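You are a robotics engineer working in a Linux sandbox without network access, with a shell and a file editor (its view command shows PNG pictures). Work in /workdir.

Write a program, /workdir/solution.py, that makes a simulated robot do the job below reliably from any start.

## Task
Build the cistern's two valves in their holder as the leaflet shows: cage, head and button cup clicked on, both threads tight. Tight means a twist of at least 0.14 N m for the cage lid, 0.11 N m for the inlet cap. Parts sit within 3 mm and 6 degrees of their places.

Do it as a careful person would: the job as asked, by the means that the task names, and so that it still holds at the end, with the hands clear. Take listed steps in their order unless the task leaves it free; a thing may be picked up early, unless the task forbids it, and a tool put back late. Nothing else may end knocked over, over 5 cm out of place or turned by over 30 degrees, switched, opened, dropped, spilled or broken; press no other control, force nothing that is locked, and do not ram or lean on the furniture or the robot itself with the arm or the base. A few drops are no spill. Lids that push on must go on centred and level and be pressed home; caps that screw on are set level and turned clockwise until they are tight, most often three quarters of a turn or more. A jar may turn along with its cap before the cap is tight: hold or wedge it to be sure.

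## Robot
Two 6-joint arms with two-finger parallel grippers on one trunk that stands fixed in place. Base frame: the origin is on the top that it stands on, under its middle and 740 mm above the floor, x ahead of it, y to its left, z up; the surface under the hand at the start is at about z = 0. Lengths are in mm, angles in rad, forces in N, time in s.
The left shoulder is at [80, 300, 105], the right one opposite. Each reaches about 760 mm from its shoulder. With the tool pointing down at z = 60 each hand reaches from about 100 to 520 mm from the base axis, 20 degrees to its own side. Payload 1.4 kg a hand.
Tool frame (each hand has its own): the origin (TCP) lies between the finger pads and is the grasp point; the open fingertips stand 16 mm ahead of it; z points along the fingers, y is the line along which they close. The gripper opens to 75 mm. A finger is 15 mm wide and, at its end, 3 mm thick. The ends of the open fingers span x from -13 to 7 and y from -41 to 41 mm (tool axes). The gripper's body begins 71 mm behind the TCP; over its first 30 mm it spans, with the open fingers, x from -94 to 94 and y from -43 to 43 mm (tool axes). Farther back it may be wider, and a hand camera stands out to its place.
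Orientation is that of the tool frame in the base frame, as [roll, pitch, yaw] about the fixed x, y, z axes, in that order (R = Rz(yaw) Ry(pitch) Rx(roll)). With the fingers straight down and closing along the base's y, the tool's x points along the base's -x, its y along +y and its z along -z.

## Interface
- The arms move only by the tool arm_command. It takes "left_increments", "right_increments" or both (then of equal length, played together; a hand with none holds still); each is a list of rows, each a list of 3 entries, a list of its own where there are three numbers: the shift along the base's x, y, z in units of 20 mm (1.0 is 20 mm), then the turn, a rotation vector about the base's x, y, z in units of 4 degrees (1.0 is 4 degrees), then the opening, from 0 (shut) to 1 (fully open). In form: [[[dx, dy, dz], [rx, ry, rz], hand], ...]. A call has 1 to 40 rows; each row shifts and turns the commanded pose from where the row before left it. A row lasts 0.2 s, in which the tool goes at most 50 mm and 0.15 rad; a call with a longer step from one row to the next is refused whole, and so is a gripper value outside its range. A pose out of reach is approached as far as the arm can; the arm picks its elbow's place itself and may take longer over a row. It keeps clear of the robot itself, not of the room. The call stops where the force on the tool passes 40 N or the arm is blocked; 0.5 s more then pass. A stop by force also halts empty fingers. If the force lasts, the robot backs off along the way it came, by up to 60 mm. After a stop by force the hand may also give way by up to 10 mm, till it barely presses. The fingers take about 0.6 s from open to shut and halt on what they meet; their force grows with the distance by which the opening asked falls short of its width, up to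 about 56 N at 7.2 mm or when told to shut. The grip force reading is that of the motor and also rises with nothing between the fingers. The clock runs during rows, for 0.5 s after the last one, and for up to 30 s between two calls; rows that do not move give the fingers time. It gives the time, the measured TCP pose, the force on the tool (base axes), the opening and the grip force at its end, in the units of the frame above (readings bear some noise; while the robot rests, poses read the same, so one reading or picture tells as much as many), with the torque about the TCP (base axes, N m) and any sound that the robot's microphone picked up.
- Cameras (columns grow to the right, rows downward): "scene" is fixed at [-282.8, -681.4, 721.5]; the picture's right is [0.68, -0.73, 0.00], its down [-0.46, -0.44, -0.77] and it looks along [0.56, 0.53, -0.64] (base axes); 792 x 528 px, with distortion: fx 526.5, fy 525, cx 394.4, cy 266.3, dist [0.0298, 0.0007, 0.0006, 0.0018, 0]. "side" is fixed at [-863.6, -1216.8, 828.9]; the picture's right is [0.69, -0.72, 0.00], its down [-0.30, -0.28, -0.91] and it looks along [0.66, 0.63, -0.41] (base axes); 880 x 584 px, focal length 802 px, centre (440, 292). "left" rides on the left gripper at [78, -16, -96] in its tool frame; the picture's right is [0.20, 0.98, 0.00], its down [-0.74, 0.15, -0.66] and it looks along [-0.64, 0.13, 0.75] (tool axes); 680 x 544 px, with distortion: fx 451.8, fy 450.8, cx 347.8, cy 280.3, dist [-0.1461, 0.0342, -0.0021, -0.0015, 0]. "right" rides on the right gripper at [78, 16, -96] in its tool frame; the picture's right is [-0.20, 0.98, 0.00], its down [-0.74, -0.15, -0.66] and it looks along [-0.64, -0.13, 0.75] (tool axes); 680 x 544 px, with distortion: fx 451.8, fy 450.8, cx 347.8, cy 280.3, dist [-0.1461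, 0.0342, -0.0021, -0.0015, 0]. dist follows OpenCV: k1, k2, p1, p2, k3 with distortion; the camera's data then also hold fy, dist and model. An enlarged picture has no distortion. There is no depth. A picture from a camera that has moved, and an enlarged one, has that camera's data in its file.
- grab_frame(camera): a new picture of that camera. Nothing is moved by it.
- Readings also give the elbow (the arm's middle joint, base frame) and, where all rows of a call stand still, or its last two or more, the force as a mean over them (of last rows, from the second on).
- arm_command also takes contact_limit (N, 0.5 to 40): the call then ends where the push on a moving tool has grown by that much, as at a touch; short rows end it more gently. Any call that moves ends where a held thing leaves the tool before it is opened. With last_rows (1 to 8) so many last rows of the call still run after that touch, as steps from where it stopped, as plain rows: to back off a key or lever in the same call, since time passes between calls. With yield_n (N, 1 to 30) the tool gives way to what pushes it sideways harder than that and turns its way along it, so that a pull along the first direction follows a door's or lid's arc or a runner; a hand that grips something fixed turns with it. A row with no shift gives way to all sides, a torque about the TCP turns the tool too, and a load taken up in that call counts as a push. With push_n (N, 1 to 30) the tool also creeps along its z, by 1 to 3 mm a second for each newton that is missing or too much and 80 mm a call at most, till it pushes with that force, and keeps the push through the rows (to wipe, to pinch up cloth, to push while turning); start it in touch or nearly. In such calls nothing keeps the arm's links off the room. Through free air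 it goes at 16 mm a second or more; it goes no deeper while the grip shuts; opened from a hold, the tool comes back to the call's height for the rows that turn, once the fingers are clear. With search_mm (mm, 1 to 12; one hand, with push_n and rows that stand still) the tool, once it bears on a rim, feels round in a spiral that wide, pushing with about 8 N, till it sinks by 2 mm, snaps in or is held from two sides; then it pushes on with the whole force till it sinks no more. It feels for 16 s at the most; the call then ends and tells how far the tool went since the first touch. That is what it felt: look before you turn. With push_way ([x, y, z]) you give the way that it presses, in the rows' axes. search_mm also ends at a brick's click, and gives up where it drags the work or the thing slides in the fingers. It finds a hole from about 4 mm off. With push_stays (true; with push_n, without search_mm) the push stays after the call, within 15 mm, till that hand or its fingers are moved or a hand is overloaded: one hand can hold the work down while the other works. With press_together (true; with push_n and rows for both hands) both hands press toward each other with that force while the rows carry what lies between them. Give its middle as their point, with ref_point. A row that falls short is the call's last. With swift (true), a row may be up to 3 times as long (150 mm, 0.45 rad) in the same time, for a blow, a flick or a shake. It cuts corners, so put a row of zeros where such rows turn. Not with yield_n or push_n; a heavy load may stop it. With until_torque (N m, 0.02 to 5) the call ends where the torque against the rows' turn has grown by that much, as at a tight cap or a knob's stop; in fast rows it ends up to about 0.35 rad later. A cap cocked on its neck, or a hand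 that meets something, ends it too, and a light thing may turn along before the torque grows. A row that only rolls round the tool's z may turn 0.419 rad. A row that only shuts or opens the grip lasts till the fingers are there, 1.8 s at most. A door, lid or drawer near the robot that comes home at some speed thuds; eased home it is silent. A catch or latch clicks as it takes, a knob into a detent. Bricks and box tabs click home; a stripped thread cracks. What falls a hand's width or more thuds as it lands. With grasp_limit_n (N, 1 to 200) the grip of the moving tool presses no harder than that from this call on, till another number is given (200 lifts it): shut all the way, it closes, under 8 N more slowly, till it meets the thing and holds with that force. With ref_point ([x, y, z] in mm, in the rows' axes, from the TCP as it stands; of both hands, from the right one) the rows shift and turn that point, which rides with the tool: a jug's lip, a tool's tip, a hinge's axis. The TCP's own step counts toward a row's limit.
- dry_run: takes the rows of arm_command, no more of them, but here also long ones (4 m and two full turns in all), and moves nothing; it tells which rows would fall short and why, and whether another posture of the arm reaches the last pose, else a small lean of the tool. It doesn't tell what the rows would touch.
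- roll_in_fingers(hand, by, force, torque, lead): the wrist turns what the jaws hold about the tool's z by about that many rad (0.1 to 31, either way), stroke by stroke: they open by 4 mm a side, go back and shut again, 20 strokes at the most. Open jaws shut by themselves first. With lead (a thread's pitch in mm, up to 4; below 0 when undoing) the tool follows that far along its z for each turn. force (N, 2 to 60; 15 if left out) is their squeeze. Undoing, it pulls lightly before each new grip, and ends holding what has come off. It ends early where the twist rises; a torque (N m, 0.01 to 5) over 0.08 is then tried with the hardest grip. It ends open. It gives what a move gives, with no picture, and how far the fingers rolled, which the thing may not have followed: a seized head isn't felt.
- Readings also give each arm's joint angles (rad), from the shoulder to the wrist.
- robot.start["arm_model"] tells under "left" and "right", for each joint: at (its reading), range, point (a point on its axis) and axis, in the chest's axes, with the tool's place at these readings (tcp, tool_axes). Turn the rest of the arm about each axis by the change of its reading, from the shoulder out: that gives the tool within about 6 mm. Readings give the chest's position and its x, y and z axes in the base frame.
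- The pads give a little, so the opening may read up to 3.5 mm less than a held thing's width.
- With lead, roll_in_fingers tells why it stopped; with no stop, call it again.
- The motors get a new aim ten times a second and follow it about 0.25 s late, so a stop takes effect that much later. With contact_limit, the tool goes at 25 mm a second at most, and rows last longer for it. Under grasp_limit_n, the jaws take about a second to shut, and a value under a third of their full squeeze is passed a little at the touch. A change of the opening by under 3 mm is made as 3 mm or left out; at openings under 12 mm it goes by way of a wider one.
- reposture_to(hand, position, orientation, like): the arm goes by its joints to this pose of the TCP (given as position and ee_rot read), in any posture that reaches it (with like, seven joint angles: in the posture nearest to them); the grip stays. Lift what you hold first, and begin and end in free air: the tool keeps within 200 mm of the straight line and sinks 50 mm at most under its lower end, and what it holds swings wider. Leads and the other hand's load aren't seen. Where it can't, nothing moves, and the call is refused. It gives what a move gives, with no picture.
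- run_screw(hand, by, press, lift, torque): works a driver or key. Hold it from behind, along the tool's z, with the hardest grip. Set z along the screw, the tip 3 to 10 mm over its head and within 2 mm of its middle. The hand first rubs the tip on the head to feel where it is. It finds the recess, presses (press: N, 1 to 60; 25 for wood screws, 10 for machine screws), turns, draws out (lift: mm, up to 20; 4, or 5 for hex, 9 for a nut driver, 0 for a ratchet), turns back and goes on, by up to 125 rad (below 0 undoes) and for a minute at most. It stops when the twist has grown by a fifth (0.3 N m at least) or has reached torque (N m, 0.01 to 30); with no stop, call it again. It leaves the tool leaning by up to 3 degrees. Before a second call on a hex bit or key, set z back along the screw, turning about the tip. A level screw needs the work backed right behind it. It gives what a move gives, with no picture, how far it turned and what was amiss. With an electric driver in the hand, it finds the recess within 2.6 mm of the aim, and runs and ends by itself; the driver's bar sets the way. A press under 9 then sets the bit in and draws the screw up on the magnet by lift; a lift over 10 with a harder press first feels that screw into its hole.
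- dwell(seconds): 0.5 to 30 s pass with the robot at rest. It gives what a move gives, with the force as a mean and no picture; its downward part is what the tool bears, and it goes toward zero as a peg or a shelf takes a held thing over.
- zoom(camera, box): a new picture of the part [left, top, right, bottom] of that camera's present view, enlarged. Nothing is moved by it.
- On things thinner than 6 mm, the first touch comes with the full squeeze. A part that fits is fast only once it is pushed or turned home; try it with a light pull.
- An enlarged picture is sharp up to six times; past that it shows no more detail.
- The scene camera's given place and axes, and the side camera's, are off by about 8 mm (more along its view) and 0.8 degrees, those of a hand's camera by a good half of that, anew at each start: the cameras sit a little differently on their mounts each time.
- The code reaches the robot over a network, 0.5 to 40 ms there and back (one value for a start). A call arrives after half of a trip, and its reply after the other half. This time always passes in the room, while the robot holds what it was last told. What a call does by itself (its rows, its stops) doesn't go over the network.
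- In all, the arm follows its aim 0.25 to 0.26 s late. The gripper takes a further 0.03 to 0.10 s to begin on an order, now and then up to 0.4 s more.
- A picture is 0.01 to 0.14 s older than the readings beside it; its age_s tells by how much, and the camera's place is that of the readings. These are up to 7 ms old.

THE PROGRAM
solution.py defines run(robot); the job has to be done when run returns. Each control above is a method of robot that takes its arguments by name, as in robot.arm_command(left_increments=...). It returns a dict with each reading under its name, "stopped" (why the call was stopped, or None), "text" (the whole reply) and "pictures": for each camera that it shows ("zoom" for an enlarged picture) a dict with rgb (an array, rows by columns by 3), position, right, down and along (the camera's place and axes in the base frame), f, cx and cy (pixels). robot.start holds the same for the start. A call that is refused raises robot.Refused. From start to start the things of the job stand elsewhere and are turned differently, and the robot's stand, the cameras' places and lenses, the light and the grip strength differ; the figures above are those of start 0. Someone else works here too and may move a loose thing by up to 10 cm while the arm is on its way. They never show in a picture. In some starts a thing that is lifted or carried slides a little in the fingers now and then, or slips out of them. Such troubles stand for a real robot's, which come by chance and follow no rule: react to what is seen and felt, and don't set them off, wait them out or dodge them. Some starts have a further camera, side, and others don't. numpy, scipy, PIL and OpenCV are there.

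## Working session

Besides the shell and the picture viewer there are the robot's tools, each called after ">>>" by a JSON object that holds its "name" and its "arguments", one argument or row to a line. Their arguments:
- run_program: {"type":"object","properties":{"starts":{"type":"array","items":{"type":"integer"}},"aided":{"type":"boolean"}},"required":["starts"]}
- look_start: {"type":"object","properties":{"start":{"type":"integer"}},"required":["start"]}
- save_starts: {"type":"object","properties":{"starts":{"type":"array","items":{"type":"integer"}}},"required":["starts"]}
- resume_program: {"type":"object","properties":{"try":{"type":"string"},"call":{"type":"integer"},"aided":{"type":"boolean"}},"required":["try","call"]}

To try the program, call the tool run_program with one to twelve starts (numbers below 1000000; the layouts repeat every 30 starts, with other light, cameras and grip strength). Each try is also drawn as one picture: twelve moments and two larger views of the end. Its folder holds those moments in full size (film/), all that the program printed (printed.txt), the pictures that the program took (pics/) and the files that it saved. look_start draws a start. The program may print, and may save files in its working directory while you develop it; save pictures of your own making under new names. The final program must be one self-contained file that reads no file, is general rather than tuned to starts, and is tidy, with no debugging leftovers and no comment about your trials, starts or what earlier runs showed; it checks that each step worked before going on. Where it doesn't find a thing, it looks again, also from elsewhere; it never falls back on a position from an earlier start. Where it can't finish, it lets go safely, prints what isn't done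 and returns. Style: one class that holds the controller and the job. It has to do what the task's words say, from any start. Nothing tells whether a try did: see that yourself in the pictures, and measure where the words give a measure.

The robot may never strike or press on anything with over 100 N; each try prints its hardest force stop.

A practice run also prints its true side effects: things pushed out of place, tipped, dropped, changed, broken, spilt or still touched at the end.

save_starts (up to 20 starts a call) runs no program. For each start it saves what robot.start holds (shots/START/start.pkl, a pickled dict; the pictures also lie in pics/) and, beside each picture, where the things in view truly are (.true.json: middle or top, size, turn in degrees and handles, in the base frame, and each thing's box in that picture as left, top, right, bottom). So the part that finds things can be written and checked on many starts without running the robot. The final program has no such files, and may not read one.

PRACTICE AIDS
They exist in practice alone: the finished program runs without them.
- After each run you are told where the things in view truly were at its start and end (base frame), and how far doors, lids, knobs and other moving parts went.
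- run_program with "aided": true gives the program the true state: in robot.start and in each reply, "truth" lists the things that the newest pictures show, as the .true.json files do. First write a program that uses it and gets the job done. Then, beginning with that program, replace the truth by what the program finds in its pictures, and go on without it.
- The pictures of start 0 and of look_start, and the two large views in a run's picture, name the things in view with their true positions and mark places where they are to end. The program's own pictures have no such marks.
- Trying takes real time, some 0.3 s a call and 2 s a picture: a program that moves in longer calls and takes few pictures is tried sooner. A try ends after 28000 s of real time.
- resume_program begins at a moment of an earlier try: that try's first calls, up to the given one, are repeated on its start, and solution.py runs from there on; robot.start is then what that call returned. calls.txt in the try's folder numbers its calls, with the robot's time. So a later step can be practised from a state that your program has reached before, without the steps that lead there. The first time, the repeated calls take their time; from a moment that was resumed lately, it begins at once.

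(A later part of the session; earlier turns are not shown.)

```bash
cd /workdir; cat src/5_see.py
```

```text
    # ------------------------------------------------------------ seeing

    def take_view(self, hand, around=None):
        """A new picture of that hand's camera, placed by the arm's present calibration. With 'around', it is the
        enlarged surroundings of that point as a watching hand sees them."""
        if around is None:
            picture = self.call('grab_frame', camera=hand)['pictures'][hand]
        else:
            picture = self.call('zoom', camera=hand, box=self.zoom_box(hand, around))['pictures']['zoom']
        view = make_view(picture, np.median(self.tables[hand][:25], 0))
        self.tables[hand].append(view.table)
        view.shot = self.watching[hand] or SimpleNamespace(hand=hand, q=joints(hand, view.pose @ self.stated_mount[hand]),
                                                           play=self.play[hand], index=None)
        mask = finger_mask(view, self.mount[hand], self.width(hand))
        (x0, y0), (x1, y1) = project(view, apply(self.mount[hand], [(6, -30, -56), (6, 30, -56)]))
        rows, columns = np.ogrid[:mask.shape[0], :mask.shape[1]]
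        mask[rows > y0 + (columns - x0) * (y1 - y0) / (x1 - x0)] = 1
        view.fingers = cv2.dilate(mask, np.ones((int(view.f / 50),) * 2, np.uint8)) > 0
        other = other_hand(hand)
        middles, table, frames = self.spheres(other, self.posture(other), self.width(other))
        view.arm = np.c_[apply(self.tool(other) @ inverse(frames[-1]), middles), table[:, 3]]
        self.place_view(view)
        return view

    def zoom_box(self, hand, point):
        lens = self.robot.start['pictures'][hand]
        x, y, z = apply(self.mount[hand] @ inverse(self.tool(hand)), point)
        squared = (x * x + y * y) / (z * z)
        scale = lens['f'] / z * (1 + lens['dist'][0] * squared + lens['dist'][1] * squared ** 2)
        size = np.array(lens['rgb'].shape[1::-1])
        half = size / 2 * np.clip(.28 * lens['f'] / z, 1 / 6, .9)
        middle = np.clip(np.array([x, y]) * scale + (lens['cx'], lens['cy']), half, size - half)
        return [int(edge) for edge in np.r_[middle - half, middle + half]]

    def place_view(self, view):
        shot = view.shot
        view.tool = changed(true_pose(shot.hand, shot.q, self.errors[shot.hand]), shot.play)
        view.pose = view.tool @ inverse(self.mount[shot.hand])

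    def add_thing(self, name, pose, sigma):
        """Notes a thing at a new place; sigma tells how far it may be from there (about its middle)."""
        thing = SimpleNamespace(name=name, pose=pose, prior=pose, sigma=np.array(sigma, float), index=len(self.things),
                                hits=0, misses=0, quality=0)
        self.things.append(thing)
        return thing

    def note(self, view, thing, relative, offset, spread):
        """Keeps a measurement of a thing's pose in the camera's frame; offset and spread are about its middle."""
        if view.shot.index is None:
            view.shot.index = len(self.shots)
            self.shots.append(view.shot)
        self.sightings.append((view.shot.index, thing.index, relative @ shift(shape(thing.name).middle), offset,
                               np.linalg.inv(np.linalg.cholesky(spread))))

    def add_sighting(self, view, thing, fit):
        model = shape(thing.name)
        carry = adjoint(shift(model.middle))
        spread = np.linalg.inv(carry.T @ fit.information @ carry * .5 + np.diag([1e-2] * 3 + [1e-6] * 3))
        floor = np.diag([(.15 / max(model.radius, model.height / 2)) ** 2] * 3 + [.15 ** 2] * 3)
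        sight = inverse(fit.relative)[:3, 3] - model.middle
        size = .15 if thing.name in self.known else 1 if thing.name in SOFT else .3
        floor[3:, 3:] += np.outer(sight, sight) * (size / model.radius) ** 2
        self.note(view, thing, fit.relative, spread @ carry.T @ fit.pull * .5, spread + floor)
        thing.hits, thing.misses, thing.quality = thing.hits + 1, 0, max(thing.quality, quality(fit))

    def adjust(self, view):
        """Brings the arms' errors and the things' poses into best agreement with all sightings so far."""
        shot, thing, seen, offset, whiten = (np.array(column) for column in zip(*self.sightings))
        side = np.array([HANDS.index(s.hand) for s in self.shots])
        q, count, size = np.array([s.q for s in self.shots]), len(shot), len(ARM_ERRORS)
        middles = shift([shape(t.name).middle for t in self.things])
        period = np.array([shape(t.name).period for t in self.things])[thing]
        priors = np.array([t.prior for t in self.things])
        axes = adjoint(heading(priors))
        mounts = inverse(np.array([self.mount[hand] for hand in HANDS]))[side[shot]]
        sigma = np.r_[ARM_ERRORS, ARM_ERRORS, np.ravel([t.sigma for t in self.things]), np.tile(PLAY, len(q))]

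        def spread_over(values, columns, total):
            return sparse.bsr_matrix((values, columns, np.arange(count + 1)), shape=(6 * count, total * values.shape[2]))

        for _ in range(4):
            tools = np.zeros((size + 1, len(q), 4, 4))
            for i, hand in enumerate(HANDS):
                varied = self.errors[hand] + np.r_[np.zeros((1, size)), np.diag(ARM_ERRORS) * .01]
                tools[:, side == i] = true_pose(hand, q[side == i], varied[:, None])
            by_error = np.moveaxis(change(tools[:1], tools[1:]), 0, -1) / (ARM_ERRORS * .01)
            play = np.array([s.play for s in self.shots])
            poses = np.array([t.pose for t in self.things]) @ middles
            tool = changed(tools[0], play)[shot]
            back = inverse(tool @ mounts @ seen)
            d = back @ poses[thing]
            spin = np.where(period, wrap(np.arctan2(d[:, 1, 0], d[:, 0, 0]), period + 1e-9), offset[:, 2])
            residual = (whiten @ (np.c_[-d[:, 1, 2], d[:, 0, 2], spin, d[:, :3, 3]] - offset)[..., None])[..., 0]
            weight = 1 / np.sqrt(1 + (residual ** 2).sum(1) / 20)
            by_thing, by_tool = (whiten * weight[:, None, None] @ adjoint(back @ shift(p[:, :3, 3]))
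                                 for p in (poses[thing], tool))
            jacobian = sparse.hstack([spread_over(-by_tool @ by_error[shot], side[shot], 2),
                                      spread_over(by_thing @ axes[thing], thing, len(self.things)),
                                      spread_over(-by_tool, shot, len(q))]).tocsr() @ sparse.diags(sigma)
            moved = change(priors @ middles, poses)[:, None] @ axes
            state = np.r_[self.errors['left'], self.errors['right'], moved.ravel(), play.ravel()] / sigma
            step = sigma * spsolve((jacobian.T @ jacobian + sparse.identity(len(sigma))).tocsc(),
                                   -jacobian.T @ (residual * weight[:, None]).ravel() - state)
            for i, hand in enumerate(HANDS):
                self.errors[hand] = self.errors[hand] + step[i * size:(i + 1) * size]
            step = step[2 * size:].reshape(-1, 6)
            for t, pose in zip(self.things, changed(poses, (axes @ step[:len(poses), :, None])[..., 0]) @ inverse(middles)):
                t.pose = pose if shape(t.name).period else unspun(pose, t.prior)
            for s, e in zip(self.shots, step[len(poses):]):
                s.play = s.play + e
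            if norm(step[:, 3:]).max() < .6:
                break
        self.play[view.shot.hand] = view.shot.play
        self.place_view(view)

    def obstacles(self):
        """The things that can hide others."""
        things = list(self.known.values())
        if self.held:
            things.append(SimpleNamespace(name=self.held.name, pose=self.held_pose()))
        if self.leaflet:
            things.append(SimpleNamespace(name='leaflet', pose=self.known['holder'].pose @ self.leaflet.place
                                          @ turn('y', LEAFLET_LEAN)))
        return things

    def doubt(self, view):
        """How far off, in mm, a known thing may appear in that picture."""
        if view.shot.index is not None:
            return 4
        return 5 + 30 / (1 + sum(s.hand == view.shot.hand for s in self.shots)) ** 1.5

    def fit_near(self, view, name, pose, doubt, loose=False):
        tilt = .2 if loose else .015 + doubt / 800
        sigma = (tilt, tilt, .2 if loose or shape(name).period else tilt, doubt, doubt, 8 if loose else doubt / 2)
        return fit_shape(view, name, pose, shift(apply(pose, shape(name).middle)), sigma, self.obstacles())

    def fit_afresh(self, view, name, pose, doubt, loose):
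        """Fits a thing whose pose is only roughly known."""
        fit = self.fit_near(view, name, pose, doubt, loose)
        if fit and loose and quality(fit) > .25:
            fit = best_fit(lambda start: self.fit_near(view, name, start, doubt, loose), view, fit.pose, (), (6, 12))
        if fit and name in PEGS and quality(fit) > .4:
            fit = best_spin(lambda start: self.fit_near(view, name, start, 5, loose), fit)
        return fit

    def track(self, view, thing):
        """Fits a known thing where it is expected."""
        name, pose, model, doubt = thing.name, thing.pose, shape(thing.name), self.doubt(view)
        if not thing.hits and name not in self.built:
            doubt = 16
        points = apply(inverse(view.pose) @ pose, model.edges[::9, :3])
        within = (abs(project(view, points) - view.centre) < view.centre).all(1)
        if not (within & (points[:, 2] > 60) & (points[:, 2] < 1.3 * view.f)).any():
            return None
        if doubt > 6:
            steps = np.mgrid[-doubt:doubt + .1:2, -doubt:doubt + .1:2].reshape(2, -1).T
            poses = shift(steps @ view.pose[:3, :2].T) @ pose
            score = rank_poses(view, name, poses, np.where(view.fingers, np.nan, colour_map(view, model.colour)))
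            pose = poses[(score - .003 * norm(steps)).argmax()]
        fit, loose = self.fit_near(view, name, pose, doubt), abs(pose[2, 2]) < .99
        if fit and name not in self.built and (not thing.hits or loose and quality(fit) < SURE):
            fit = max(fit, self.fit_afresh(view, name, pose, max(doubt, 8), loose) or fit, key=quality)
        return fit

    def follow(self, view):
        """Measures the known things anew; gives the fits, good or bad, by name."""
        fits, waiting = {}, list(self.known.values())
        for needed in (FOUND, TRACKED)[self.doubt(view) < 6:]:
            count = len(self.sightings)
            for thing in waiting:
                fits[thing.name] = fit = self.track(view, thing)
                if fit and quality(fit) >= needed:
                    self.add_sighting(view, thing, fit)
            waiting = [thing for thing in waiting if fits[thing.name] and quality(fits[thing.name]) < needed]
            if len(self.sightings) > count:
                self.adjust(view)
        return {name: fit for name, fit in fits.items() if fit}

    def forget(self, name):
        """A thing is no longer where it was; the place is still kept off until it is found again."""
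        self.last_seen[name] = self.known.pop(name)

    def missing(self):
        return [name for name in ('holder', *BLOCKS, *PARTS)
                if name not in self.known and not (self.held and self.held.name == name)]

    def observe(self, hand):
        """Takes a picture, measures the known things in it anew and searches it for the missing ones."""
        view = self.take_view(hand)
        view.fits = self.follow(view)
        for name, fit in view.fits.items():
            if fit.share > .7 and quality(fit) < .35 and name not in ('holder', *self.built) and view.shot.index is not None:
                self.known[name].misses += 1 + (fit.filled < .15)
                if self.known[name].misses > 1:
                    self.forget(name)
        if not self.held:
            for group in (['holder'], BLOCKS, PARTS):
                self.search(view, [name for name in self.missing() if name in group])
        return view

    def proposals(self, view, name, match, state, level):
        """The poses, resting on a level face, that best explain the matching pixels."""
        model, rest = shape(name), shift(0, 0, level) @ rests(name)[state]
        big = model.colour == 'wood' or state == 'lying' and model.height > 60
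        pixels = np.mgrid[0:match.shape[1]:8 if big else 4, 0:match.shape[0]:8 if big else 4].reshape(2, -1).T
        size = int(min(model.radius, 12 if big else 30) * 2.5)
        pixels = pixels[cv2.blur(np.nan_to_num(match), (size, size))[pixels[:, 1], pixels[:, 0]] > (.4 if big else .1)]
        rays = np.c_[(pixels - view.centre) / view.f, np.ones(len(pixels))] @ view.pose[:3, :3].T
        depth = (apply(rest, model.middle)[2] - view.pose[2, 3]) / np.minimum(rays[:, 2], -1e-6)
        spots = (view.pose[:3, 3] + rays * depth[:, None])[(depth > 80) & (depth < 600)] * (1, 1, 0)
        spots = spots[self.on_table(spots)]
        cells = np.rint(spots / (12 if name == 'holder' else 5 if big else 2))
        spots = spots[np.unique(cells @ (1e4, 1, 0), return_index=True)[1]]
        angles = np.radians(np.arange(-70, 71, 5) if name == 'holder' else np.arange(0, 90, 10) if name in BLOCKS
                            else np.arange(0, 360, 7.5 if big else 20) if state == 'lying' else [0])
        poses = (shift(spots[::len(spots) * len(angles) // 30000 + 1])[:, None] @ (turn('z', angles) @ rest)).reshape(-1, 4, 4)
        score = rank_poses(view, name, poses, match) if len(poses) else np.zeros(1)
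        for _ in range(3):
            if score.max() < .3:
                break
            pose = poses[score.argmax()]
            middle = apply(pose, model.middle)
            score[(norm(apply(poses, model.middle) - middle) < model.radius) & (poses[:, :3, 2] @ pose[:3, 2] > 0)] = 0
            if big:
                x, y, angle = np.mgrid[-8:8.1:2, -8:8.1:2, -.08:.081:.02].reshape(3, -1)
                nearby = shift(middle) @ shift(x, y, 0) @ turn('z', angle) @ shift(-middle) @ pose
                pose = nearby[rank_poses(view, name, nearby, match).argmax()]
            yield pose

    def on_table(self, spots):
        """Which spots lie where the job's things can be."""
        ok = (spots[:, 0] > -20) & (spots[:, 0] < 900) & (abs(spots[:, 1]) < 850)
        if 'holder' in self.known:
            spots = apply(inverse(self.known['holder'].pose), spots)
            ok &= (abs(spots[:, 1]) < 620) & (spots[:, 0] > -480) & (spots[:, 0] < 300)
        if self.leaflet:
            x, y, _ = apply(inverse(self.leaflet.place), spots).T
            ok &= (x < 5) | (abs(y) > LEAFLET_WIDTH / 2)
        return ok

    def search(self, view, names):
        """Looks for things whose place is not known and notes those that match well."""
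        unknown = view.fingers.astype(np.uint8)
        for thing in self.known.values():
            points = apply(inverse(view.pose) @ thing.pose, shape(thing.name).edges[::5, :3])
            if points[:, 2].min() > 30 and (thing.name in PARTS or set(names) & set(BLOCKS)):
                cv2.fillConvexPoly(unknown, np.int32(cv2.convexHull(np.float32(project(view, points)))), 1)
        fits = []
        for name in names:
            match = colour_map(view, shape(name).colour) * (1 - unknown)
            if name != 'holder':            # floor, wall and furniture are broader than any part
                small = cv2.resize(np.uint8(match > .5), None, fx=.25, fy=.25, interpolation=cv2.INTER_NEAREST)
                broad = cv2.morphologyEx(small, cv2.MORPH_OPEN, np.ones((45, 45), np.uint8), borderValue=0)
                match *= 1 - cv2.resize(broad, match.shape[::-1], interpolation=cv2.INTER_NEAREST)
            if match.sum() < 150:
                continue
            match = np.where(unknown, np.float32('nan'), match)
            for state in ('upright', 'lying')[:1 + (shape(name).height > 100)]:
                for pose in self.proposals(view, name, match, state, 0):
                    fit = self.fit_afresh(view, name, pose, self.doubt(view), state == 'lying')
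                    if fit and quality(fit) * min(1, .3 + fit.share) >= FOUND and fit.free > .25:
                        fit.state, fit.level = state, 0
                        fits.append(fit)
        taken = []
        for fit in sorted(fits, key=lambda f: -quality(f) - .001 * shape(f.name).height):
            hull = cv2.convexHull(np.float32(fit.uv))
            if fit.name in self.known or any(cv2.intersectConvexConvex(hull, other)[0] > .6 * cv2.contourArea(hull)
                                             for other in taken):
                continue
            taken.append(hull)
            self.known[fit.name] = thing = self.add_thing(fit.name, fit.pose, LOOSE)
            self.last_seen.pop(fit.name, None)
            x, y, _ = apply(fit.pose, shape(fit.name).middle)
            rest = unspun(shift(x, y, fit.level) @ heading(fit.pose) @ rests(fit.name)[fit.state], fit.pose)
            if norm(change(rest, fit.pose)[:3]) < .16:
                thing.prior, thing.sigma = rest, LYING if fit.state == 'lying' else STANDING
            self.add_sighting(view, thing, fit)
        if taken:
            self.adjust(view)

    def seen_bare(self, points):
        """For points on the table: has a picture of the survey shown the bare table there?"""
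        bare = np.zeros(len(points), bool)
        for glimpse in self.glimpses:
            self.place_view(glimpse)
            near = apply(inverse(glimpse.pose), points)
            bare |= pixels_at(glimpse.bare, project(glimpse, near), False) & (near[:, 2] > 30) & (norm(near) < 650)
        return bare

    def find_leaflet(self):
        """Places the leaflet behind the holder by the outline that its foot leaves on the bare table."""
        cells = np.mgrid[40:340:4, -400:400:4, 0:1].reshape(3, -1).T
        bare = self.seen_bare(apply(self.known['holder'].pose, cells)).reshape(75, 200)
        x, y, angle = np.mgrid[112:225:4, -108:109:6, -.21:.211:.03].reshape(3, -1)
        places, score = shift(x, y, 0) @ turn('z', angle), 0
        for inward, weight in ((-7, 1), (7, -2)):
            half = LEAFLET_WIDTH / 2 - inward
            foot = [(inward, y, 0) for y in np.linspace(-half, half, 22)]
            foot += [(x, side * half, 0) for x in (12, 22, 32, 42) for side in (-1, 1)]
            i, j = np.moveaxis(np.rint((apply(places, foot)[..., :2] - (40, -400)) / 4).astype(int), -1, 0)
            score = score + weight * bare[np.clip(i, 0, 74), j].mean(1)
        likely = places[score > score.max() - .05]
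        if score.max() > .5 and np.ptp(likely[:, 0, 3]) < 17 and np.ptp(likely[:, 1, 3]) < 25:
            self.leaflet = SimpleNamespace(place=shift(likely[:, :3, 3].mean(0)) @ turn('z', likely[:, 1, 0].mean()))

    def grip_frame(self):
        """The frame at the pads that IN_HAND refers to, in the tool's frame."""
        frame, axis = shift(pad_point(self.held.name)), unit(self.held.grip[:3, 2] * (1, 0, 1))
        frame[:3, :3] = np.c_[np.cross((0, 1, 0), axis), (0, 1, 0), axis]
        return frame

    def measure_held(self, watch=None):
        """Measures the held part in the fingers and against the things around it; the other hand's camera helps
        where it watches that point."""
        held, other = self.held, other_hand(self.held.hand)
        view = self.observe(held.hand)
        frame = view.tool @ self.grip_frame()
        narrowed = min(1, (self.width(held.hand) + .5) / held.width) if held.name in SOFT else 1
        squash = view.tool @ np.diag([1, narrowed, 1, 1]) @ inverse(view.tool)

        def fit_from(moves):
            fits = [fit_shape(view, held.name, frame @ twist(move) @ inverse(frame) @ view.tool @ held.grip, frame,
                              IN_HAND, self.obstacles(), squash=squash) for move in moves]
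            return max(filter(None, fits), key=quality, default=None)

        fit = fit_from([np.zeros(6)])
        if not fit or quality(fit) < FOUND:
            a, x, z = np.mgrid[-1.5:1.51:.05, -9:9.1:3, -24:24.1:3].reshape(3, -1)
            moves = np.c_[0 * a, a, 0 * a, x, 0 * a, z]
            score = rank_poses(view, held.name, frame @ twist(moves) @ inverse(frame) @ view.tool @ held.grip,
                               np.where(view.fingers, np.nan, colour_map(view, shape(held.name).colour)))
            slid = fit_from([*moves[np.argsort(.1 * abs(a) - score)[:6]],
                             *((0, a, 0, x, 0, z) for a in (-.15, 0, .15) for x in (-4, 4) for z in (-7, 0, 7))])
            if slid and quality(slid) > max(TRACKED, quality(fit) + .1 if fit else 0):
                fit, held.grip = slid, inverse(view.tool) @ slid.pose
        thing = self.add_thing(held.name, view.tool @ held.grip, (1, 1, 1, 100, 100, 100))
        carry = adjoint(inverse(held.grip @ shift(shape(held.name).middle)) @ self.grip_frame())
        self.note(view, thing, self.mount[held.hand] @ held.grip, np.zeros(6), carry * np.square(IN_HAND) @ carry.T)
        view.fits[held.name] = fit
        if fit and quality(fit) >= TRACKED:
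            self.add_sighting(view, thing, fit)
        self.adjust(view)
        held.grip = inverse(view.tool) @ thing.pose
        if watch is not None and self.watching[other]:
            side = self.watch(other, watch)

            def fit_aside(start):
                return fit_shape(side, held.name, start, shift(start[:3, 3]), (.04, .04, .15, 3, 3, 3), self.obstacles(), 4,
                                 squash)

            side.fits[held.name] = fit = best_fit(fit_aside, side, thing.pose, (3.5,))
            if fit and held.name in PEGS:
                side.fits[held.name] = fit = best_spin(fit_aside, fit)
                spun = unspun(thing.pose, fit.pose)
                if norm(change(spun, thing.pose)[:3]) > .12 and quality(fit) >= TRACKED:
                    thing = self.add_thing(held.name, spun, (1, 1, 1, 100, 100, 100))
                    self.note(view, thing, inverse(view.pose) @ spun, np.zeros(6), carry * np.square(IN_HAND) @ carry.T)
            if fit and quality(fit) >= TRACKED:
                self.add_sighting(side, thing, fit)
                self.adjust(side)
            self.play[held.hand] = view.shot.play
            self.place_view(view)
            held.grip = inverse(view.tool) @ thing.pose
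        return thing

    # ------------------------------------------------------------ looking around

    def sample_viewpoints(self, hand):
        """Postures in which the camera looks down on the table, the camera's poses and the hand's lowest point."""
        q = self.rng.uniform((-1.9, -1.2, .7, -1.4, -1.25, -1.92), (1.9, 1.2, 2.9, 1.4, 1.25, 1.92), (40000, 6))
        tools = forward(hand, q)
        cameras = tools @ inverse(self.mount[hand])
        corners = apply(tools, [(0, 0, 15), (95, 0, -96), (-100, -50, -70), (-100, 50, -70)])
        keep = (corners[..., 2].min(1) > 70) & (cameras[:, 2, 3] < 500) & (cameras[:, 2, 2] < -.25) & (cameras[:, 0, 3] > 30)
        return SimpleNamespace(q=q[keep], cameras=cameras[keep], low=corners[keep, :, 2].min(1))

    def take_post(self, hand, cost, keep_off=(), on_the_way=(), suits=lambda q: True):
        """Goes to the viewpoint of the lowest cost that suits and has room and a free path."""
        q, room, tried = self.viewpoints[hand].q, self.room(hand, keep_off), 0
        order = np.argsort(cost)[:np.isfinite(cost).sum()]
        for first in range(0, len(order), 200):
            some = q[order[first:first + 200]]
            for goal in islice(filter(suits, some[self.gap(hand, some, np.full(len(some), 4), room) > 22]), 2):
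                try:
                    return self.travel(hand, goal, 4, on_the_way)
                except Setback:
                    tried += 1
                    if tried > 4:
                        raise
        raise Setback('there is no free place to look from')

    def survey(self, needed, views, focus=None):
        """Looks over the table, first around the focus, until the needed things are found or all of it has been
        seen. Meanwhile the hands stay higher than any part that is still missing."""
        cells = np.mgrid[0:800:35, -840:841:35, 10:11].reshape(3, -1).T.astype(float)
        cells = cells[np.minimum(*(norm(cells - base) for base in ARM_BASE.values())) < 780]
        unseen = np.ones(len(cells)) if focus is None else .05 + 4 * np.exp(-(norm((cells - focus)[:, :2]) / 150) ** 2)
        for _ in range(views):
            missing = self.missing()
            if self.leaflet and not set(needed) & set(missing):
                return
            weight = unseen * self.on_table(cells)
            if 'holder' not in self.known:
                weight *= .2 + (abs(cells[:, 0] - 400) < 120)
            elif not self.leaflet:
                x, y, _ = apply(inverse(self.known['holder'].pose), cells).T
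                weight += .3 * (abs(x - 150) < 60) * (abs(y) < 300)
            height = max(shape(name).height for name in ['holder', *missing]) + 2
            costs = {}
            for hand in HANDS:
                pool = self.viewpoints[hand]
                some = self.rng.permutation(np.flatnonzero(pool.low > height + 22))[:1200]
                costs[hand] = np.full(len(pool.q), np.inf)
                costs[hand][some] = (-coverage(pool.cameras[some], cells[weight > 0]) @ weight[weight > 0]
                                     / (1 + travel_distance(pool.q[some], self.posture(hand)) / 2000))
            hand = min(HANDS, key=lambda h: np.sort(costs[h])[10] * (1 + self.rng.uniform(0, .3)))
            slab = [solid(shift(500, 0, 0), 370, 1000, 0, height)]
            above = self.gap(hand, self.posture(hand)[None], [self.width(hand)], pack(slab))[0] > 0
            self.take_post(hand, costs[hand], slab, slab * int(above))
            view = self.observe(hand)
            unseen *= 1 - coverage(view.pose[None], cells)[0] * np.where(hidden(view, cells, self.obstacles()), .4, .85)
            if not self.leaflet:
                bare = cv2.blur(colour_map(view, 'table') * (abs(view.light) < .7), (5, 5)) > .7
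                self.glimpses.append(SimpleNamespace(shot=view.shot, f=view.f, centre=view.centre, bare=bare & ~view.fingers))
                if 'holder' in self.known:
                    self.find_leaflet()

    def make_way(self, hand, tools, spot, radius=25, square=False):
        """Has the other hand wait clear of this one at those tool poses, where it sees a circle around the spot past
        this hand at the first of them, and from another side than this hand's camera. A square peg's spin
        shows only when it is seen across a corner."""
        idle, postures = other_hand(hand), true_joints(hand, np.array(tools), self.errors[hand])
        keep_off = [s for q in postures for s in self.arm_solids(hand, q)]
        pool = self.viewpoints[idle]
        cameras = np.r_[pool.cameras, [self.tool(idle) @ inverse(self.mount[idle])]]
        x, y, z = apply(inverse(cameras), spot).T
        sight, far = unit(cameras[:, :3, 3] - spot), norm(cameras[:, :3, 3] - spot)
        cost = 20 * (np.maximum(abs(x / z) - .45, 0) + np.maximum(abs(y / z + .3) - .15, 0)) + 100 * (z < 0)
        cost += 8 * (sight[:, 2] - .45) ** 2 + np.maximum(abs(far - 320) - 70, 0) / 80
        cost += 1.5 * (sight @ unit(apply(tools[0] @ inverse(self.mount[hand]), (0, 0, 0)) - spot)) ** 2
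        cost += np.maximum(norm(cameras[:, :2, 3] - ARM_BASE[idle][:2]) - 250, 0) / 200
        if square:
            cost += 20 * np.maximum(abs(unit(sight @ self.known['holder'].pose[:3, :2])).max(1) - .9, 0)
        cost[:-1] += np.maximum(240 - pool.low, 0) / 100
        some = np.r_[np.argsort(cost[:-1])[:600], -1]
        middles, table, _ = self.spheres(hand, postures, np.full(len(postures), self.width(hand)), self.load(hand))
        stacks = [np.c_[apply(self.known[name].pose, part_spheres(name)[:, :3]), part_spheres(name)[:, 3]]
                  for name in self.built if norm(self.known[name].pose[:2, 3] - spot[:2]) > 60]
        shade = behind_spheres(cameras[some, :3, 3], spot + circle(radius, 0)[::int(radius / 2) + 1, :3],
                               np.vstack([np.c_[middles[0], table[:, 3]][table[:, 4] + abs(table[:, 5]) > 1], *stacks]))
        cost += 8
        cost[some] += 8 * (shade.mean(1) - 1)

        def leaves_room(q):
            return sphere_gaps(middles, table[:, 3], pack(self.arm_solids(idle, q)), table=False).min() > 12

        if not (self.watching[idle] and leaves_room(self.posture(idle)) and cost[-1] < np.sort(cost)[10] + 1):
            self.take_post(idle, cost[:-1], keep_off, suits=leaves_room)
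            self.send(idle, [self.aim[idle]] * 2)
            self.watching[idle] = self.observe(idle).shot

    def watch(self, hand, spot=None):
        """Measures the known things in a new picture; a watching hand can enlarge a spot."""
        view = self.take_view(hand, spot)
        view.fits = self.follow(view)
        return view
```

```bash
cd /workdir; cat src/6_plan.py src/7_act.py
```

```text
    # ------------------------------------------------------------ choosing holds

    def place_of(self, name):
        """Where the part belongs, by what it goes on."""
        step = STEPS[name]
        return self.known[step.on].pose @ shift(0, step.y, step.seat)

    def strain(self, hand, tools, opening, room, wanted=True, force=0):
        """How awkward each of the wanted tool poses is: infinite where it is out of reach or touches something."""
        q = true_joints(hand, tools, self.errors[hand])
        margin = joint_margin(q)
        if force:
            margin = np.minimum(margin, joint_margin(q + bend(hand, q, (0, 0, -force))) + .05)
        cost, ok = np.full(margin.shape, np.inf), (margin > .06) & wanted
        if ok.any():
            gap = self.gap(hand, q[ok], np.broadcast_to(opening, ok.shape)[ok], room, weighted=True)
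            cost[ok] = np.where(gap > .6, 4 * np.exp(-abs(gap) / 1.2) + 4 * np.exp(-margin[ok] / .15), np.inf)
        return cost

    def taking(self, hand, name, pose):
        """The cost of each hold on the part at that pose, and the opening to come with."""
        kinds, room = grasps(name), pack(self.scenery(name) + solids_of(name, pose))
        tools = pose @ kinds.tools
        wide, narrow = (np.minimum(kinds.width + extra, FULL_OPENING) for extra in (24, 13))
        level = abs(tools[..., 2, 1]) < .55
        first = self.strain(hand, tools, wide, room, level)
        second = self.strain(hand, tools, narrow, room, level & (first > 1.2)) + .8
        return np.minimum(first, second) + 4 * tools[..., 2, 1] ** 2, np.where(first < second, wide, narrow)

    def placing(self, hand, name, rest, tools, width):
        """The cost of each hold for setting the part on its place or down at a rest, and how far above that the
        fingers must let go of it."""
        step, place = STEPS[name], self.place_of(name) if rest is None else rest
        rise, joint = (step.entry - step.seat, step.joint) if rest is None else (10, 'laid')
        room, tools = pack(self.scenery(name) + solids_of(name, place)), place @ tools
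        opening = np.minimum(width + RELEASE, FULL_OPENING)
        above = self.strain(hand, shift(0, 0, rise + ABOVE) @ tools, opening, room, abs(tools[..., 2, 1]) < .55)
        cost, drops = np.full(above.shape, np.inf), np.zeros(above.shape)
        for drop in {'laid': (0, 2.5), 'slid': (0, 3, *range(10, int(rise) - 25, 10))}.get(joint, (0,)):
            extra = .4 * (drop > 0) + drop / 40
            this = extra + self.strain(hand, shift(0, 0, drop) @ tools, opening, room,
                                       np.isfinite(above) & (cost > extra + .5), 25 * (joint == 'click'))
            drops[this < cost], cost = drop, np.minimum(cost, this)
        if joint == 'thread':
            cost += 2 - clockwise_room(np.isfinite(cost)) / 4
        return cost + above + 4 * tools[..., 2, 1] ** 2, drops

    def way_out(self, hand, tool, opening, room):
        """The cost of the best straight way between a tool pose and a clear one nearby, and that pose."""
        back, up = -tool[:3, 2], np.array([0, 0, 1])
        ways = unit(np.array([back, back + up, up, back * (1, 1, .2)]))
        tools = shift(ways[:, None] * np.array([[5], [11], [19], [29], [41], [55]])) @ tool
        cost = self.strain(hand, tools, opening, room).max(1) + (0, .1, .3, .3)
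        gap = self.gap(hand, true_joints(hand, tools[:, -1], self.errors[hand]), np.full(4, opening), room)
        cost += np.maximum(14 - gap, 0) / 5
        return cost.min(), tools[cost.argmin(), -1]

    def free_rests(self, name, pose):
        """Poses at clear spots of the table where a part taken at that pose can be put down to be taken anew."""
        spots = np.mgrid[130:560:20, -520:521:20, 60:61].reshape(3, -1).T.astype(float)
        spots = spots[self.on_table(spots)]
        room = pack(self.scenery(name))
        upright = name != 'inlet riser'
        states = ['upright'] * upright + ['lying'] * int(pose[2, 2] < .7 and 'lying' in rests(name))
        found = []
        for state in states:
            poses = shift(spots * (1, 1, 0))[:, None] @ turn('z', SPINS[::3] if state == 'lying' else [0]) @ rests(name)[state]
            poses = poses.reshape(-1, 4, 4)
            balls = part_spheres(name)[::3]
            middles = apply(poses, balls[:, :3])
            middles[..., 2] = np.maximum(middles[..., 2], 12)
            gap = sphere_gaps(middles, balls[:, 3], room, 70, table=False).min(1)
            cost = np.where(gap > 22, (70 - gap) / 15, np.inf) + norm(poses[:, :2, 3] - (330, 0)) / 150
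            for _ in range(8 if state == 'upright' else 14):
                if np.isfinite(cost.min()):
                    found.append(poses[cost.argmin()])
                    cost += 2 * np.exp(-(norm(poses[:, :3, 3] - found[-1][:3, 3]) / 110) ** 2) + 2 * (
                        state == 'lying') * (poses[:, :3, 2] @ found[-1][:3, 2] > .9)
        return found

    def plan(self, name, boldness):
        """The hand and hold to take a part with, and the rest to take it to if no hold serves both where it is and
        where it belongs. Boldness mixes chance into the choice."""
        kinds, pose = grasps(name), self.known[name].pose
        first, openings = map(np.array, zip(*(self.taking(hand, name, pose) for hand in HANDS)))
        first += kinds.cost[:, None] + self.rng.uniform(0, boldness, first.shape)
        last = np.array([self.placing(hand, name, None, kinds.tools, kinds.width)[0] for hand in HANDS])
        turns = np.min([np.roll(last, k, -1) for k in range(0, len(SPINS), 6 if name in PEGS else 1)], 0)
        costs, stops = [first + turns], [None]
        if costs[0].min() > 5:
            stops += self.free_rests(name, pose)
            there = [np.array([self.taking(hand, name, rest)[0].min(1) for hand in HANDS]) for rest in stops[1:]]
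            onward = [(cost + kinds.cost + last.min(2)).min() for cost in there]
            for cost, direct in zip(there, onward):
                further = min((cost + kinds.cost + other).min() + beyond for other, beyond in zip(there, onward))
                costs.append(first + cost[..., None] + min(direct, further + 4) + 2.5)
        costs, best = np.array(costs), None
        room, lifted = pack(self.scenery()), pack(self.scenery(name))
        for index in np.argsort(costs, axis=None)[:120]:
            stop, side, kind, spin = index = np.unravel_index(index, costs.shape)
            if not np.isfinite(costs[index]) or best and costs[index] > best.cost - .3:
                break
            hand, hold, opening = HANDS[side], kinds.tools[kind, spin], openings[side, kind, spin]
            cost, standoff = self.way_out(hand, pose @ hold, opening, room)
            cost += self.strain(hand, shift(0, 0, [12, 25, LIFT]) @ pose @ hold, kinds.width[kind, 0], lifted).max()
            if costs[index] + cost / 2 < (best.cost if best else np.inf):
                best = SimpleNamespace(cost=costs[index] + cost / 2, hand=hand, hold=hold, opening=opening,
                                       width=kinds.width[kind, 0], standoff=standoff, rest=stops[stop])
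        if not best:
            raise Setback('no hand can take it')
        return best

    def plan_release(self, rest):
        """The held part's pose when it is let go, with its best spin, and the tool's way out from there."""
        held, name = self.held, self.held.name
        place = self.place_of(name) if rest is None else rest
        spins = SPINS[::6] if name in PEGS and rest is None else SPINS
        if rest is not None and rest[2, 2] < .7:
            spins = spins + np.arctan2(held.grip[1, 0], held.grip[1, 1])
        tools = turn('z', spins) @ inverse(held.grip)
        costs, drops = self.placing(held.hand, name, rest, tools, np.array(held.width))
        costs += travel_distance(true_joints(held.hand, place @ tools, self.errors[held.hand]), self.posture(held.hand)) / 1500
        room, opening, best = pack(self.scenery() + solids_of(name, place)), min(held.width + RELEASE, FULL_OPENING), None
        for i in np.argsort(costs)[:min(6, np.isfinite(costs).sum())]:
            cost, _ = self.way_out(held.hand, shift(0, 0, drops[i]) @ place @ tools[i], opening, room)
            if costs[i] + cost / 2 < (best[0] if best else np.inf):
                best = costs[i] + cost / 2, place @ turn('z', spins[i]), drops[i]
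        if not best:
            raise Setback('it cannot be set down with this hold')
        return best[1:]


    # ------------------------------------------------------------ handling

    def pick(self, name, plan):
        hand, thing = plan.hand, self.known[name]
        planned, step = thing.pose, STEPS[name]
        place = self.place_of(name) @ shift(0, 0, step.entry - step.seat) if plan.rest is None else plan.rest
        outward = np.arctan2(*(place[:2, 3] - ARM_BASE[hand][:2])[::-1])
        later = shift(place[:3, 3] + (0, 0, 30)) @ leaning(outward, .7)
        self.make_way(hand, [later, plan.standoff, planned @ plan.hold], place[:3, 3])
        self.travel(hand, true_joints(hand, plan.standoff, self.errors[hand]), plan.opening)
        for within in (2.5, 1.):
            fit = self.observe(hand).fits.get(name)
            if self.known.get(name) is not thing or norm(change(planned, thing.pose)[3:]) > 12:
                raise Setback('it is no longer where it was')
            if within > 2 and fit and quality(fit) < TRACKED:
                self.forget(name)
                raise Setback('it does not look as expected')
            self.glide(hand, unspun(thing.pose, planned) @ plan.hold)
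            self.settle(hand, unspun(thing.pose, planned) @ plan.hold, within)
        self.shut(hand, plan.width, step.force)
        self.trace('gripped', self.width(hand), plan.width, self.reading[hand + '_grip_force'])
        if not -(7 if name in SOFT else 4) < self.width(hand) - plan.width < 3:
            self.let_go(hand, plan.opening)
            self.forget(name)
            raise Setback('the fingers missed it')
        if name == 'flush seal':
            self.ease_grip(hand, plan.width - .8)
        grip = inverse(self.tool(hand)) @ self.known.pop(name).pose
        middle = apply(grip, (0, 0, apply(inverse(grip), pad_point(name))[2]))
        centred = middle * (1, 0, 1) + inverse(plan.hold)[:3, 3] * (0, 1, 0)
        level = twist([*np.cross(grip[:3, 2], unit(grip[:3, 2] * (1, 0, 1))), 0, 0, 0])
        self.held = SimpleNamespace(name=name, hand=hand, width=plan.width, origin=thing.pose,
                                    grip=shift(centred) @ level @ shift(-middle) @ grip)
        self.lift(LIFT)

    def shut(self, hand, width, force):
        """Closes the fingers on something of that width, and waits until they rest."""
        if force < 8:
            self.set_opening(hand, width + 7)
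        for _ in range(4):
            before = self.width(hand)
            self.set_opening(hand, 0, grasp_limit_n=force)
            if force >= 8 or before - self.width(hand) < .3:
                break

    def ease_grip(self, hand, width):
        """Lets a squeezed rubber part spring back to that width, so that it does not cling to its rod."""
        opening = width + .3
        for attempt in range(4):
            if attempt:
                self.set_opening(hand, 0)
            self.set_opening(hand, opening)
            self.trace('  eased', opening, self.width(hand), self.reading[hand + '_grip_force'])
            if abs(self.width(hand) - width) < .35:
                break
            opening += .7 * (width - self.width(hand))

    def lift(self, height):
        """Raises the held part by that height, or right off its place if it is on it, and measures it."""
        hand, step = self.held.hand, STEPS[self.held.name]
        x, y, z = (inverse(self.place_of(self.held.name)) @ self.held_pose())[:3, 3]
        if np.hypot(x, y) < 15:
            height = step.entry - step.seat + ABOVE - z
        if height > 0:
            self.glide(hand, shift(0, 0, height) @ self.tool(hand))
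        self.measure_held()

    def let_go(self, hand, opening):
        """Opens the fingers and draws the hand back."""
        self.set_opening(hand, opening)
        self.held = None
        self.glide(hand, self.way_out(hand, self.tool(hand), opening, self.room(hand))[1])

    def height_on(self, place):
        """How high the held part is above a place."""
        return (inverse(place) @ self.held_pose())[2, 3]

    def carry_to(self, pose, within=None, pace=.4):
        """Moves the held part in a straight line, and settles it there if a tolerance is given."""
        hand, tool = self.held.hand, pose @ inverse(self.held.grip)
        self.glide(hand, tool, pace)
        if within:
            self.settle(hand, tool, within, self.held.grip[:3, 3])

    def bear_on(self, place, force, moves=np.eye(4)[None], pace=.3):
        """Presses the held part down on its place, as high as it now stands, while it makes those moves."""
        poses = place @ shift(0, 0, self.height_on(place)) @ moves
        self.press(self.held.hand, poses @ inverse(self.held.grip), force, self.held.grip[:3, 3], pace)

    def put_down(self, rest):
        name, hand = self.held.name, self.held.hand
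        place, drop = self.plan_release(rest)
        tools = shift(0, 0, [drop, 10 + ABOVE]) @ place @ inverse(self.held.grip)
        self.make_way(hand, tools, place[:3, 3])
        self.travel(hand, true_joints(hand, tools[-1], self.errors[hand]))
        self.measure_held()
        self.carry_to(shift(0, 0, 6 + drop) @ place, 1.5)
        self.carry_to(shift(0, 0, drop - 2) @ place, pace=.15)
        self.known[name] = self.add_thing(name, place, STANDING if place[2, 2] > .99 else LYING)
        self.let_go(hand, min(self.held.width + RELEASE + 6, FULL_OPENING))
        self.observe(hand)

    def loosen_stack(self, name):
        """The parts under this one have some play and may have moved; they are measured afresh."""
        for below in self.built:
            thing = self.known[below]
            if norm(thing.pose[:2, 3] - self.place_of(name)[:2, 3]) < 60:
                self.known[below] = self.add_thing(below, thing.pose, SETTLED)

    def bring_over(self, rim, rise):
        """Brings the held part high over its place, in view of the other hand. Gives its spin on the place, and the
        height at which it is to be let go."""
        name, hand = self.held.name, self.held.hand
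        for _ in range(3):
            (place, drop), grip = self.plan_release(None), self.held.grip
            spin = inverse(self.place_of(name)) @ place
            tools = shift(0, 0, [rim + 3, drop, rise + ABOVE]) @ place @ inverse(grip)
            self.make_way(hand, tools, apply(place, (0, 0, rim + 3)), shape(name).radius, name in PEGS)
            self.travel(hand, true_joints(hand, tools[-1], self.errors[hand]))
            self.loosen_stack(name)
            self.measure_held(apply(place, (0, 0, rise + ABOVE - 5)))
            if norm(change(grip, self.held.grip)[:3]) < .12:
                break
        return spin, drop

    def line_up(self, spin, height):
        """Brings the held part over its place until the pictures show it there; gives the place."""
        name = self.held.name
        for _ in range(3):
            self.carry_to(self.place_of(name) @ spin @ shift(0, 0, height), .9)
            part = self.measure_held(apply(self.place_of(name), (0, 0, height + 5))).pose
            off = change(np.eye(4), inverse(self.place_of(name) @ spin) @ part)
            if norm(off[3:5]) < 1.1 and norm(off[:3]) < .025:
                break
        return self.place_of(name) @ spin

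    def lower(self, place, rim, goal, near):
        """Lowers the held part past the rim of its place to the goal, or until it stops near that. Where it catches,
        it is pressed and then, if that does not help, raised a little and tried slightly aside."""
        aside, tries, force, way = place, 0, 0, self.rng.uniform(0, 7)
        wiggle = turn('z', [0, .06, 0, -.06, 0] if self.held.name in PEGS else [0])
        while (height := self.height_on(place)) > goal + .7:
            at_rim = height > rim - 6
            if force:
                self.bear_on(aside, force, wiggle if at_rim else wiggle[:1])
            else:
                stride = 5 if abs(height - rim) < 6 else 15
                self.carry_to(aside @ shift(0, 0, max(height - stride, goal - 2)), pace=.15)
            self.trace('  lower', force, (inverse(place) @ self.held_pose())[:3, 3], self.width(self.held.hand))
            if self.height_on(place) < height - 1.5:
                force = 0
            elif self.height_on(place) < goal + near and (force or not at_rim):
                break
            elif force < (8 if at_rim else 16):
                force += 4
            elif tries == 5 or not at_rim:
                return False
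            else:
                aside = place @ shift(apply(turn('z', way + 2.4 * tries), (.5 + .3 * tries, 0, 0)))
                self.bear_on(place, 0)
                self.carry_to(aside @ shift(0, 0, rim + 3), 1)
                tries, force = tries + 1, 0
        return True

    def click_on(self, place):
        """Presses ever harder until the part clicks."""
        for force in range(6, 35, 4):
            self.bear_on(place, force)
            self.trace('  press', force, self.height_on(place), np.array(self.reading[self.held.hand + '_ft_force']))
            if 'click' in self.reading['text']:
                break
        self.bear_on(place, 2)

    def insert(self):
        name, hand, step = self.held.name, self.held.hand, STEPS[self.held.name]
        rise = step.entry - step.seat
        rim = PEG_LENGTH if step.joint == 'peg' else rise
        spin, drop = self.bring_over(rim, rise)
        for attempt in range(3):
            if attempt:
                self.loosen_stack(name)
                self.measure_held(apply(self.place_of(name), (0, 0, rise + 10)))
            place = self.line_up(spin, rise + 4)
            if rim < rise:
                place = self.line_up(spin, rim + 4)
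            near = {'click': 7, 'thread': 14}.get(step.joint, 2 if name in GASKETS else 3.5)
            if self.lower(place, rim, drop, near):
                break
            self.carry_to(place @ shift(0, 0, rise + 8))
        else:
            raise Setback('it does not go on')
        if step.joint == 'peg':
            self.bear_on(place, 10)
            self.bear_on(place, 2)
        elif step.joint == 'click':
            self.click_on(place)
        elif step.joint == 'thread':
            self.screw_on(place)
        if not drop:
            self.bear_on(place, 0)
        self.trace('down', self.height_on(place), drop)
        self.loosen_stack(name)
        self.last_seen[name] = SimpleNamespace(name=name, pose=self.place_of(name) @ spin)
        self.let_go(hand, min(self.held.width + RELEASE, FULL_OPENING))
        self.check(name, hand)

    def screw_on(self, place):
        self.checkpoint('thread ' + self.held.name)
        raise KeyError('threads')

    def check(self, name, hand):
        """Finds where the part has come to rest; it counts as built in only if that is its place."""
        step, model, place = STEPS[name], shape(name), self.last_seen[name].pose
        views = [self.watch(hand), self.watch(other_hand(hand), apply(place, model.middle))]
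        heights = np.arange(3.5, step.entry - step.seat + 3, 3.5)
        fits = [best_fit(lambda start: fit_shape(view, name, start, shift(apply(start, model.middle)), BUILT_IN,
                                                 self.obstacles()), view, place, (2.5,), heights) for view in views]
        best = max(filter(None, fits), key=lambda fit: quality(fit) * (.5 + fit.share), default=None)
        self.trace('check', *[fit and quality(fit) for fit in fits])
        for view, fit in zip(views, fits):
            view.fits[name] = fit
        if not best or quality(best) < TRACKED:
            raise Setback('it is not on its place')
        self.known[name] = thing = self.add_thing(name, best.pose, BUILT_IN)
        del self.last_seen[name]
        for view, fit in zip(views, fits):
            if fit and quality(fit) >= TRACKED and norm(change(fit.pose, best.pose)[3:]) < 4:
                self.add_sighting(view, thing, fit)
        self.adjust(views[0])
        off = change(np.eye(4), unspun(inverse(self.place_of(name)) @ thing.pose, np.eye(4)))
        self.trace('  off', off)
        if off[5] + model.radius * norm(off[:2]) > (2.2 if name in GASKETS else 3) or norm(off[3:5]) > 2.8:
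            raise Setback('it is not right down')
        self.built.append(name)

    # ------------------------------------------------------------ the job

    def leave_start(self):
        for hand in HANDS:
            self.observe(hand)
            x, y, z = self.tool(hand)[:3, 3]
            self.glide(hand, shift(x - 10, y, z + 35) @ leaning(0, .15), 1)
            self.glide(hand, shift(x - 40, y, z + 125) @ leaning(0, .6), 1)

    def still_holds(self):
        """Checks that the held part is still between the fingers; if not, it is to be looked for under them."""
        held = self.held
        self.call('dwell', seconds=1.5)
        if self.width(held.hand) < max(held.width / 2, held.width - 12):
            self.last_seen[held.name] = SimpleNamespace(name=held.name, pose=shift(self.held_pose()[:3, 3] * (1, 1, 0)))
            self.held = None
        return self.held is not None

    def set_aside(self):
        """Puts the held part down wherever its hold allows."""
        origin = self.held.origin
        for rest in self.free_rests(self.held.name, origin) + [origin]:
            try:
                self.plan_release(rest)
            except Setback:
                continue
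            return self.put_down(rest)
        raise Setback('there is no place to put it down')

    def build_in(self, name):
        setbacks = 0
        for _ in range(16):
            try:
                if self.held and self.still_holds():
                    self.lift(15)
                    if setbacks % 2:
                        self.insert()
                    else:
                        self.set_aside()
                elif name not in self.known:
                    self.survey([name], 12, self.last_seen[name].pose[:3, 3] if name in self.last_seen else None)
                else:
                    plan = self.plan(name, .01 + setbacks * .3)
                    self.trace('plan', name, plan)
                    self.pick(name, plan)
                    if plan.rest is None:
                        self.insert()
                    else:
                        self.put_down(plan.rest)
            except Setback as setback:
                self.trace('SETBACK', name, setback)
                setbacks += 1
                if setbacks > MAXSET:
                    break
            if name in self.built:
                return
        raise Setback(name)
```

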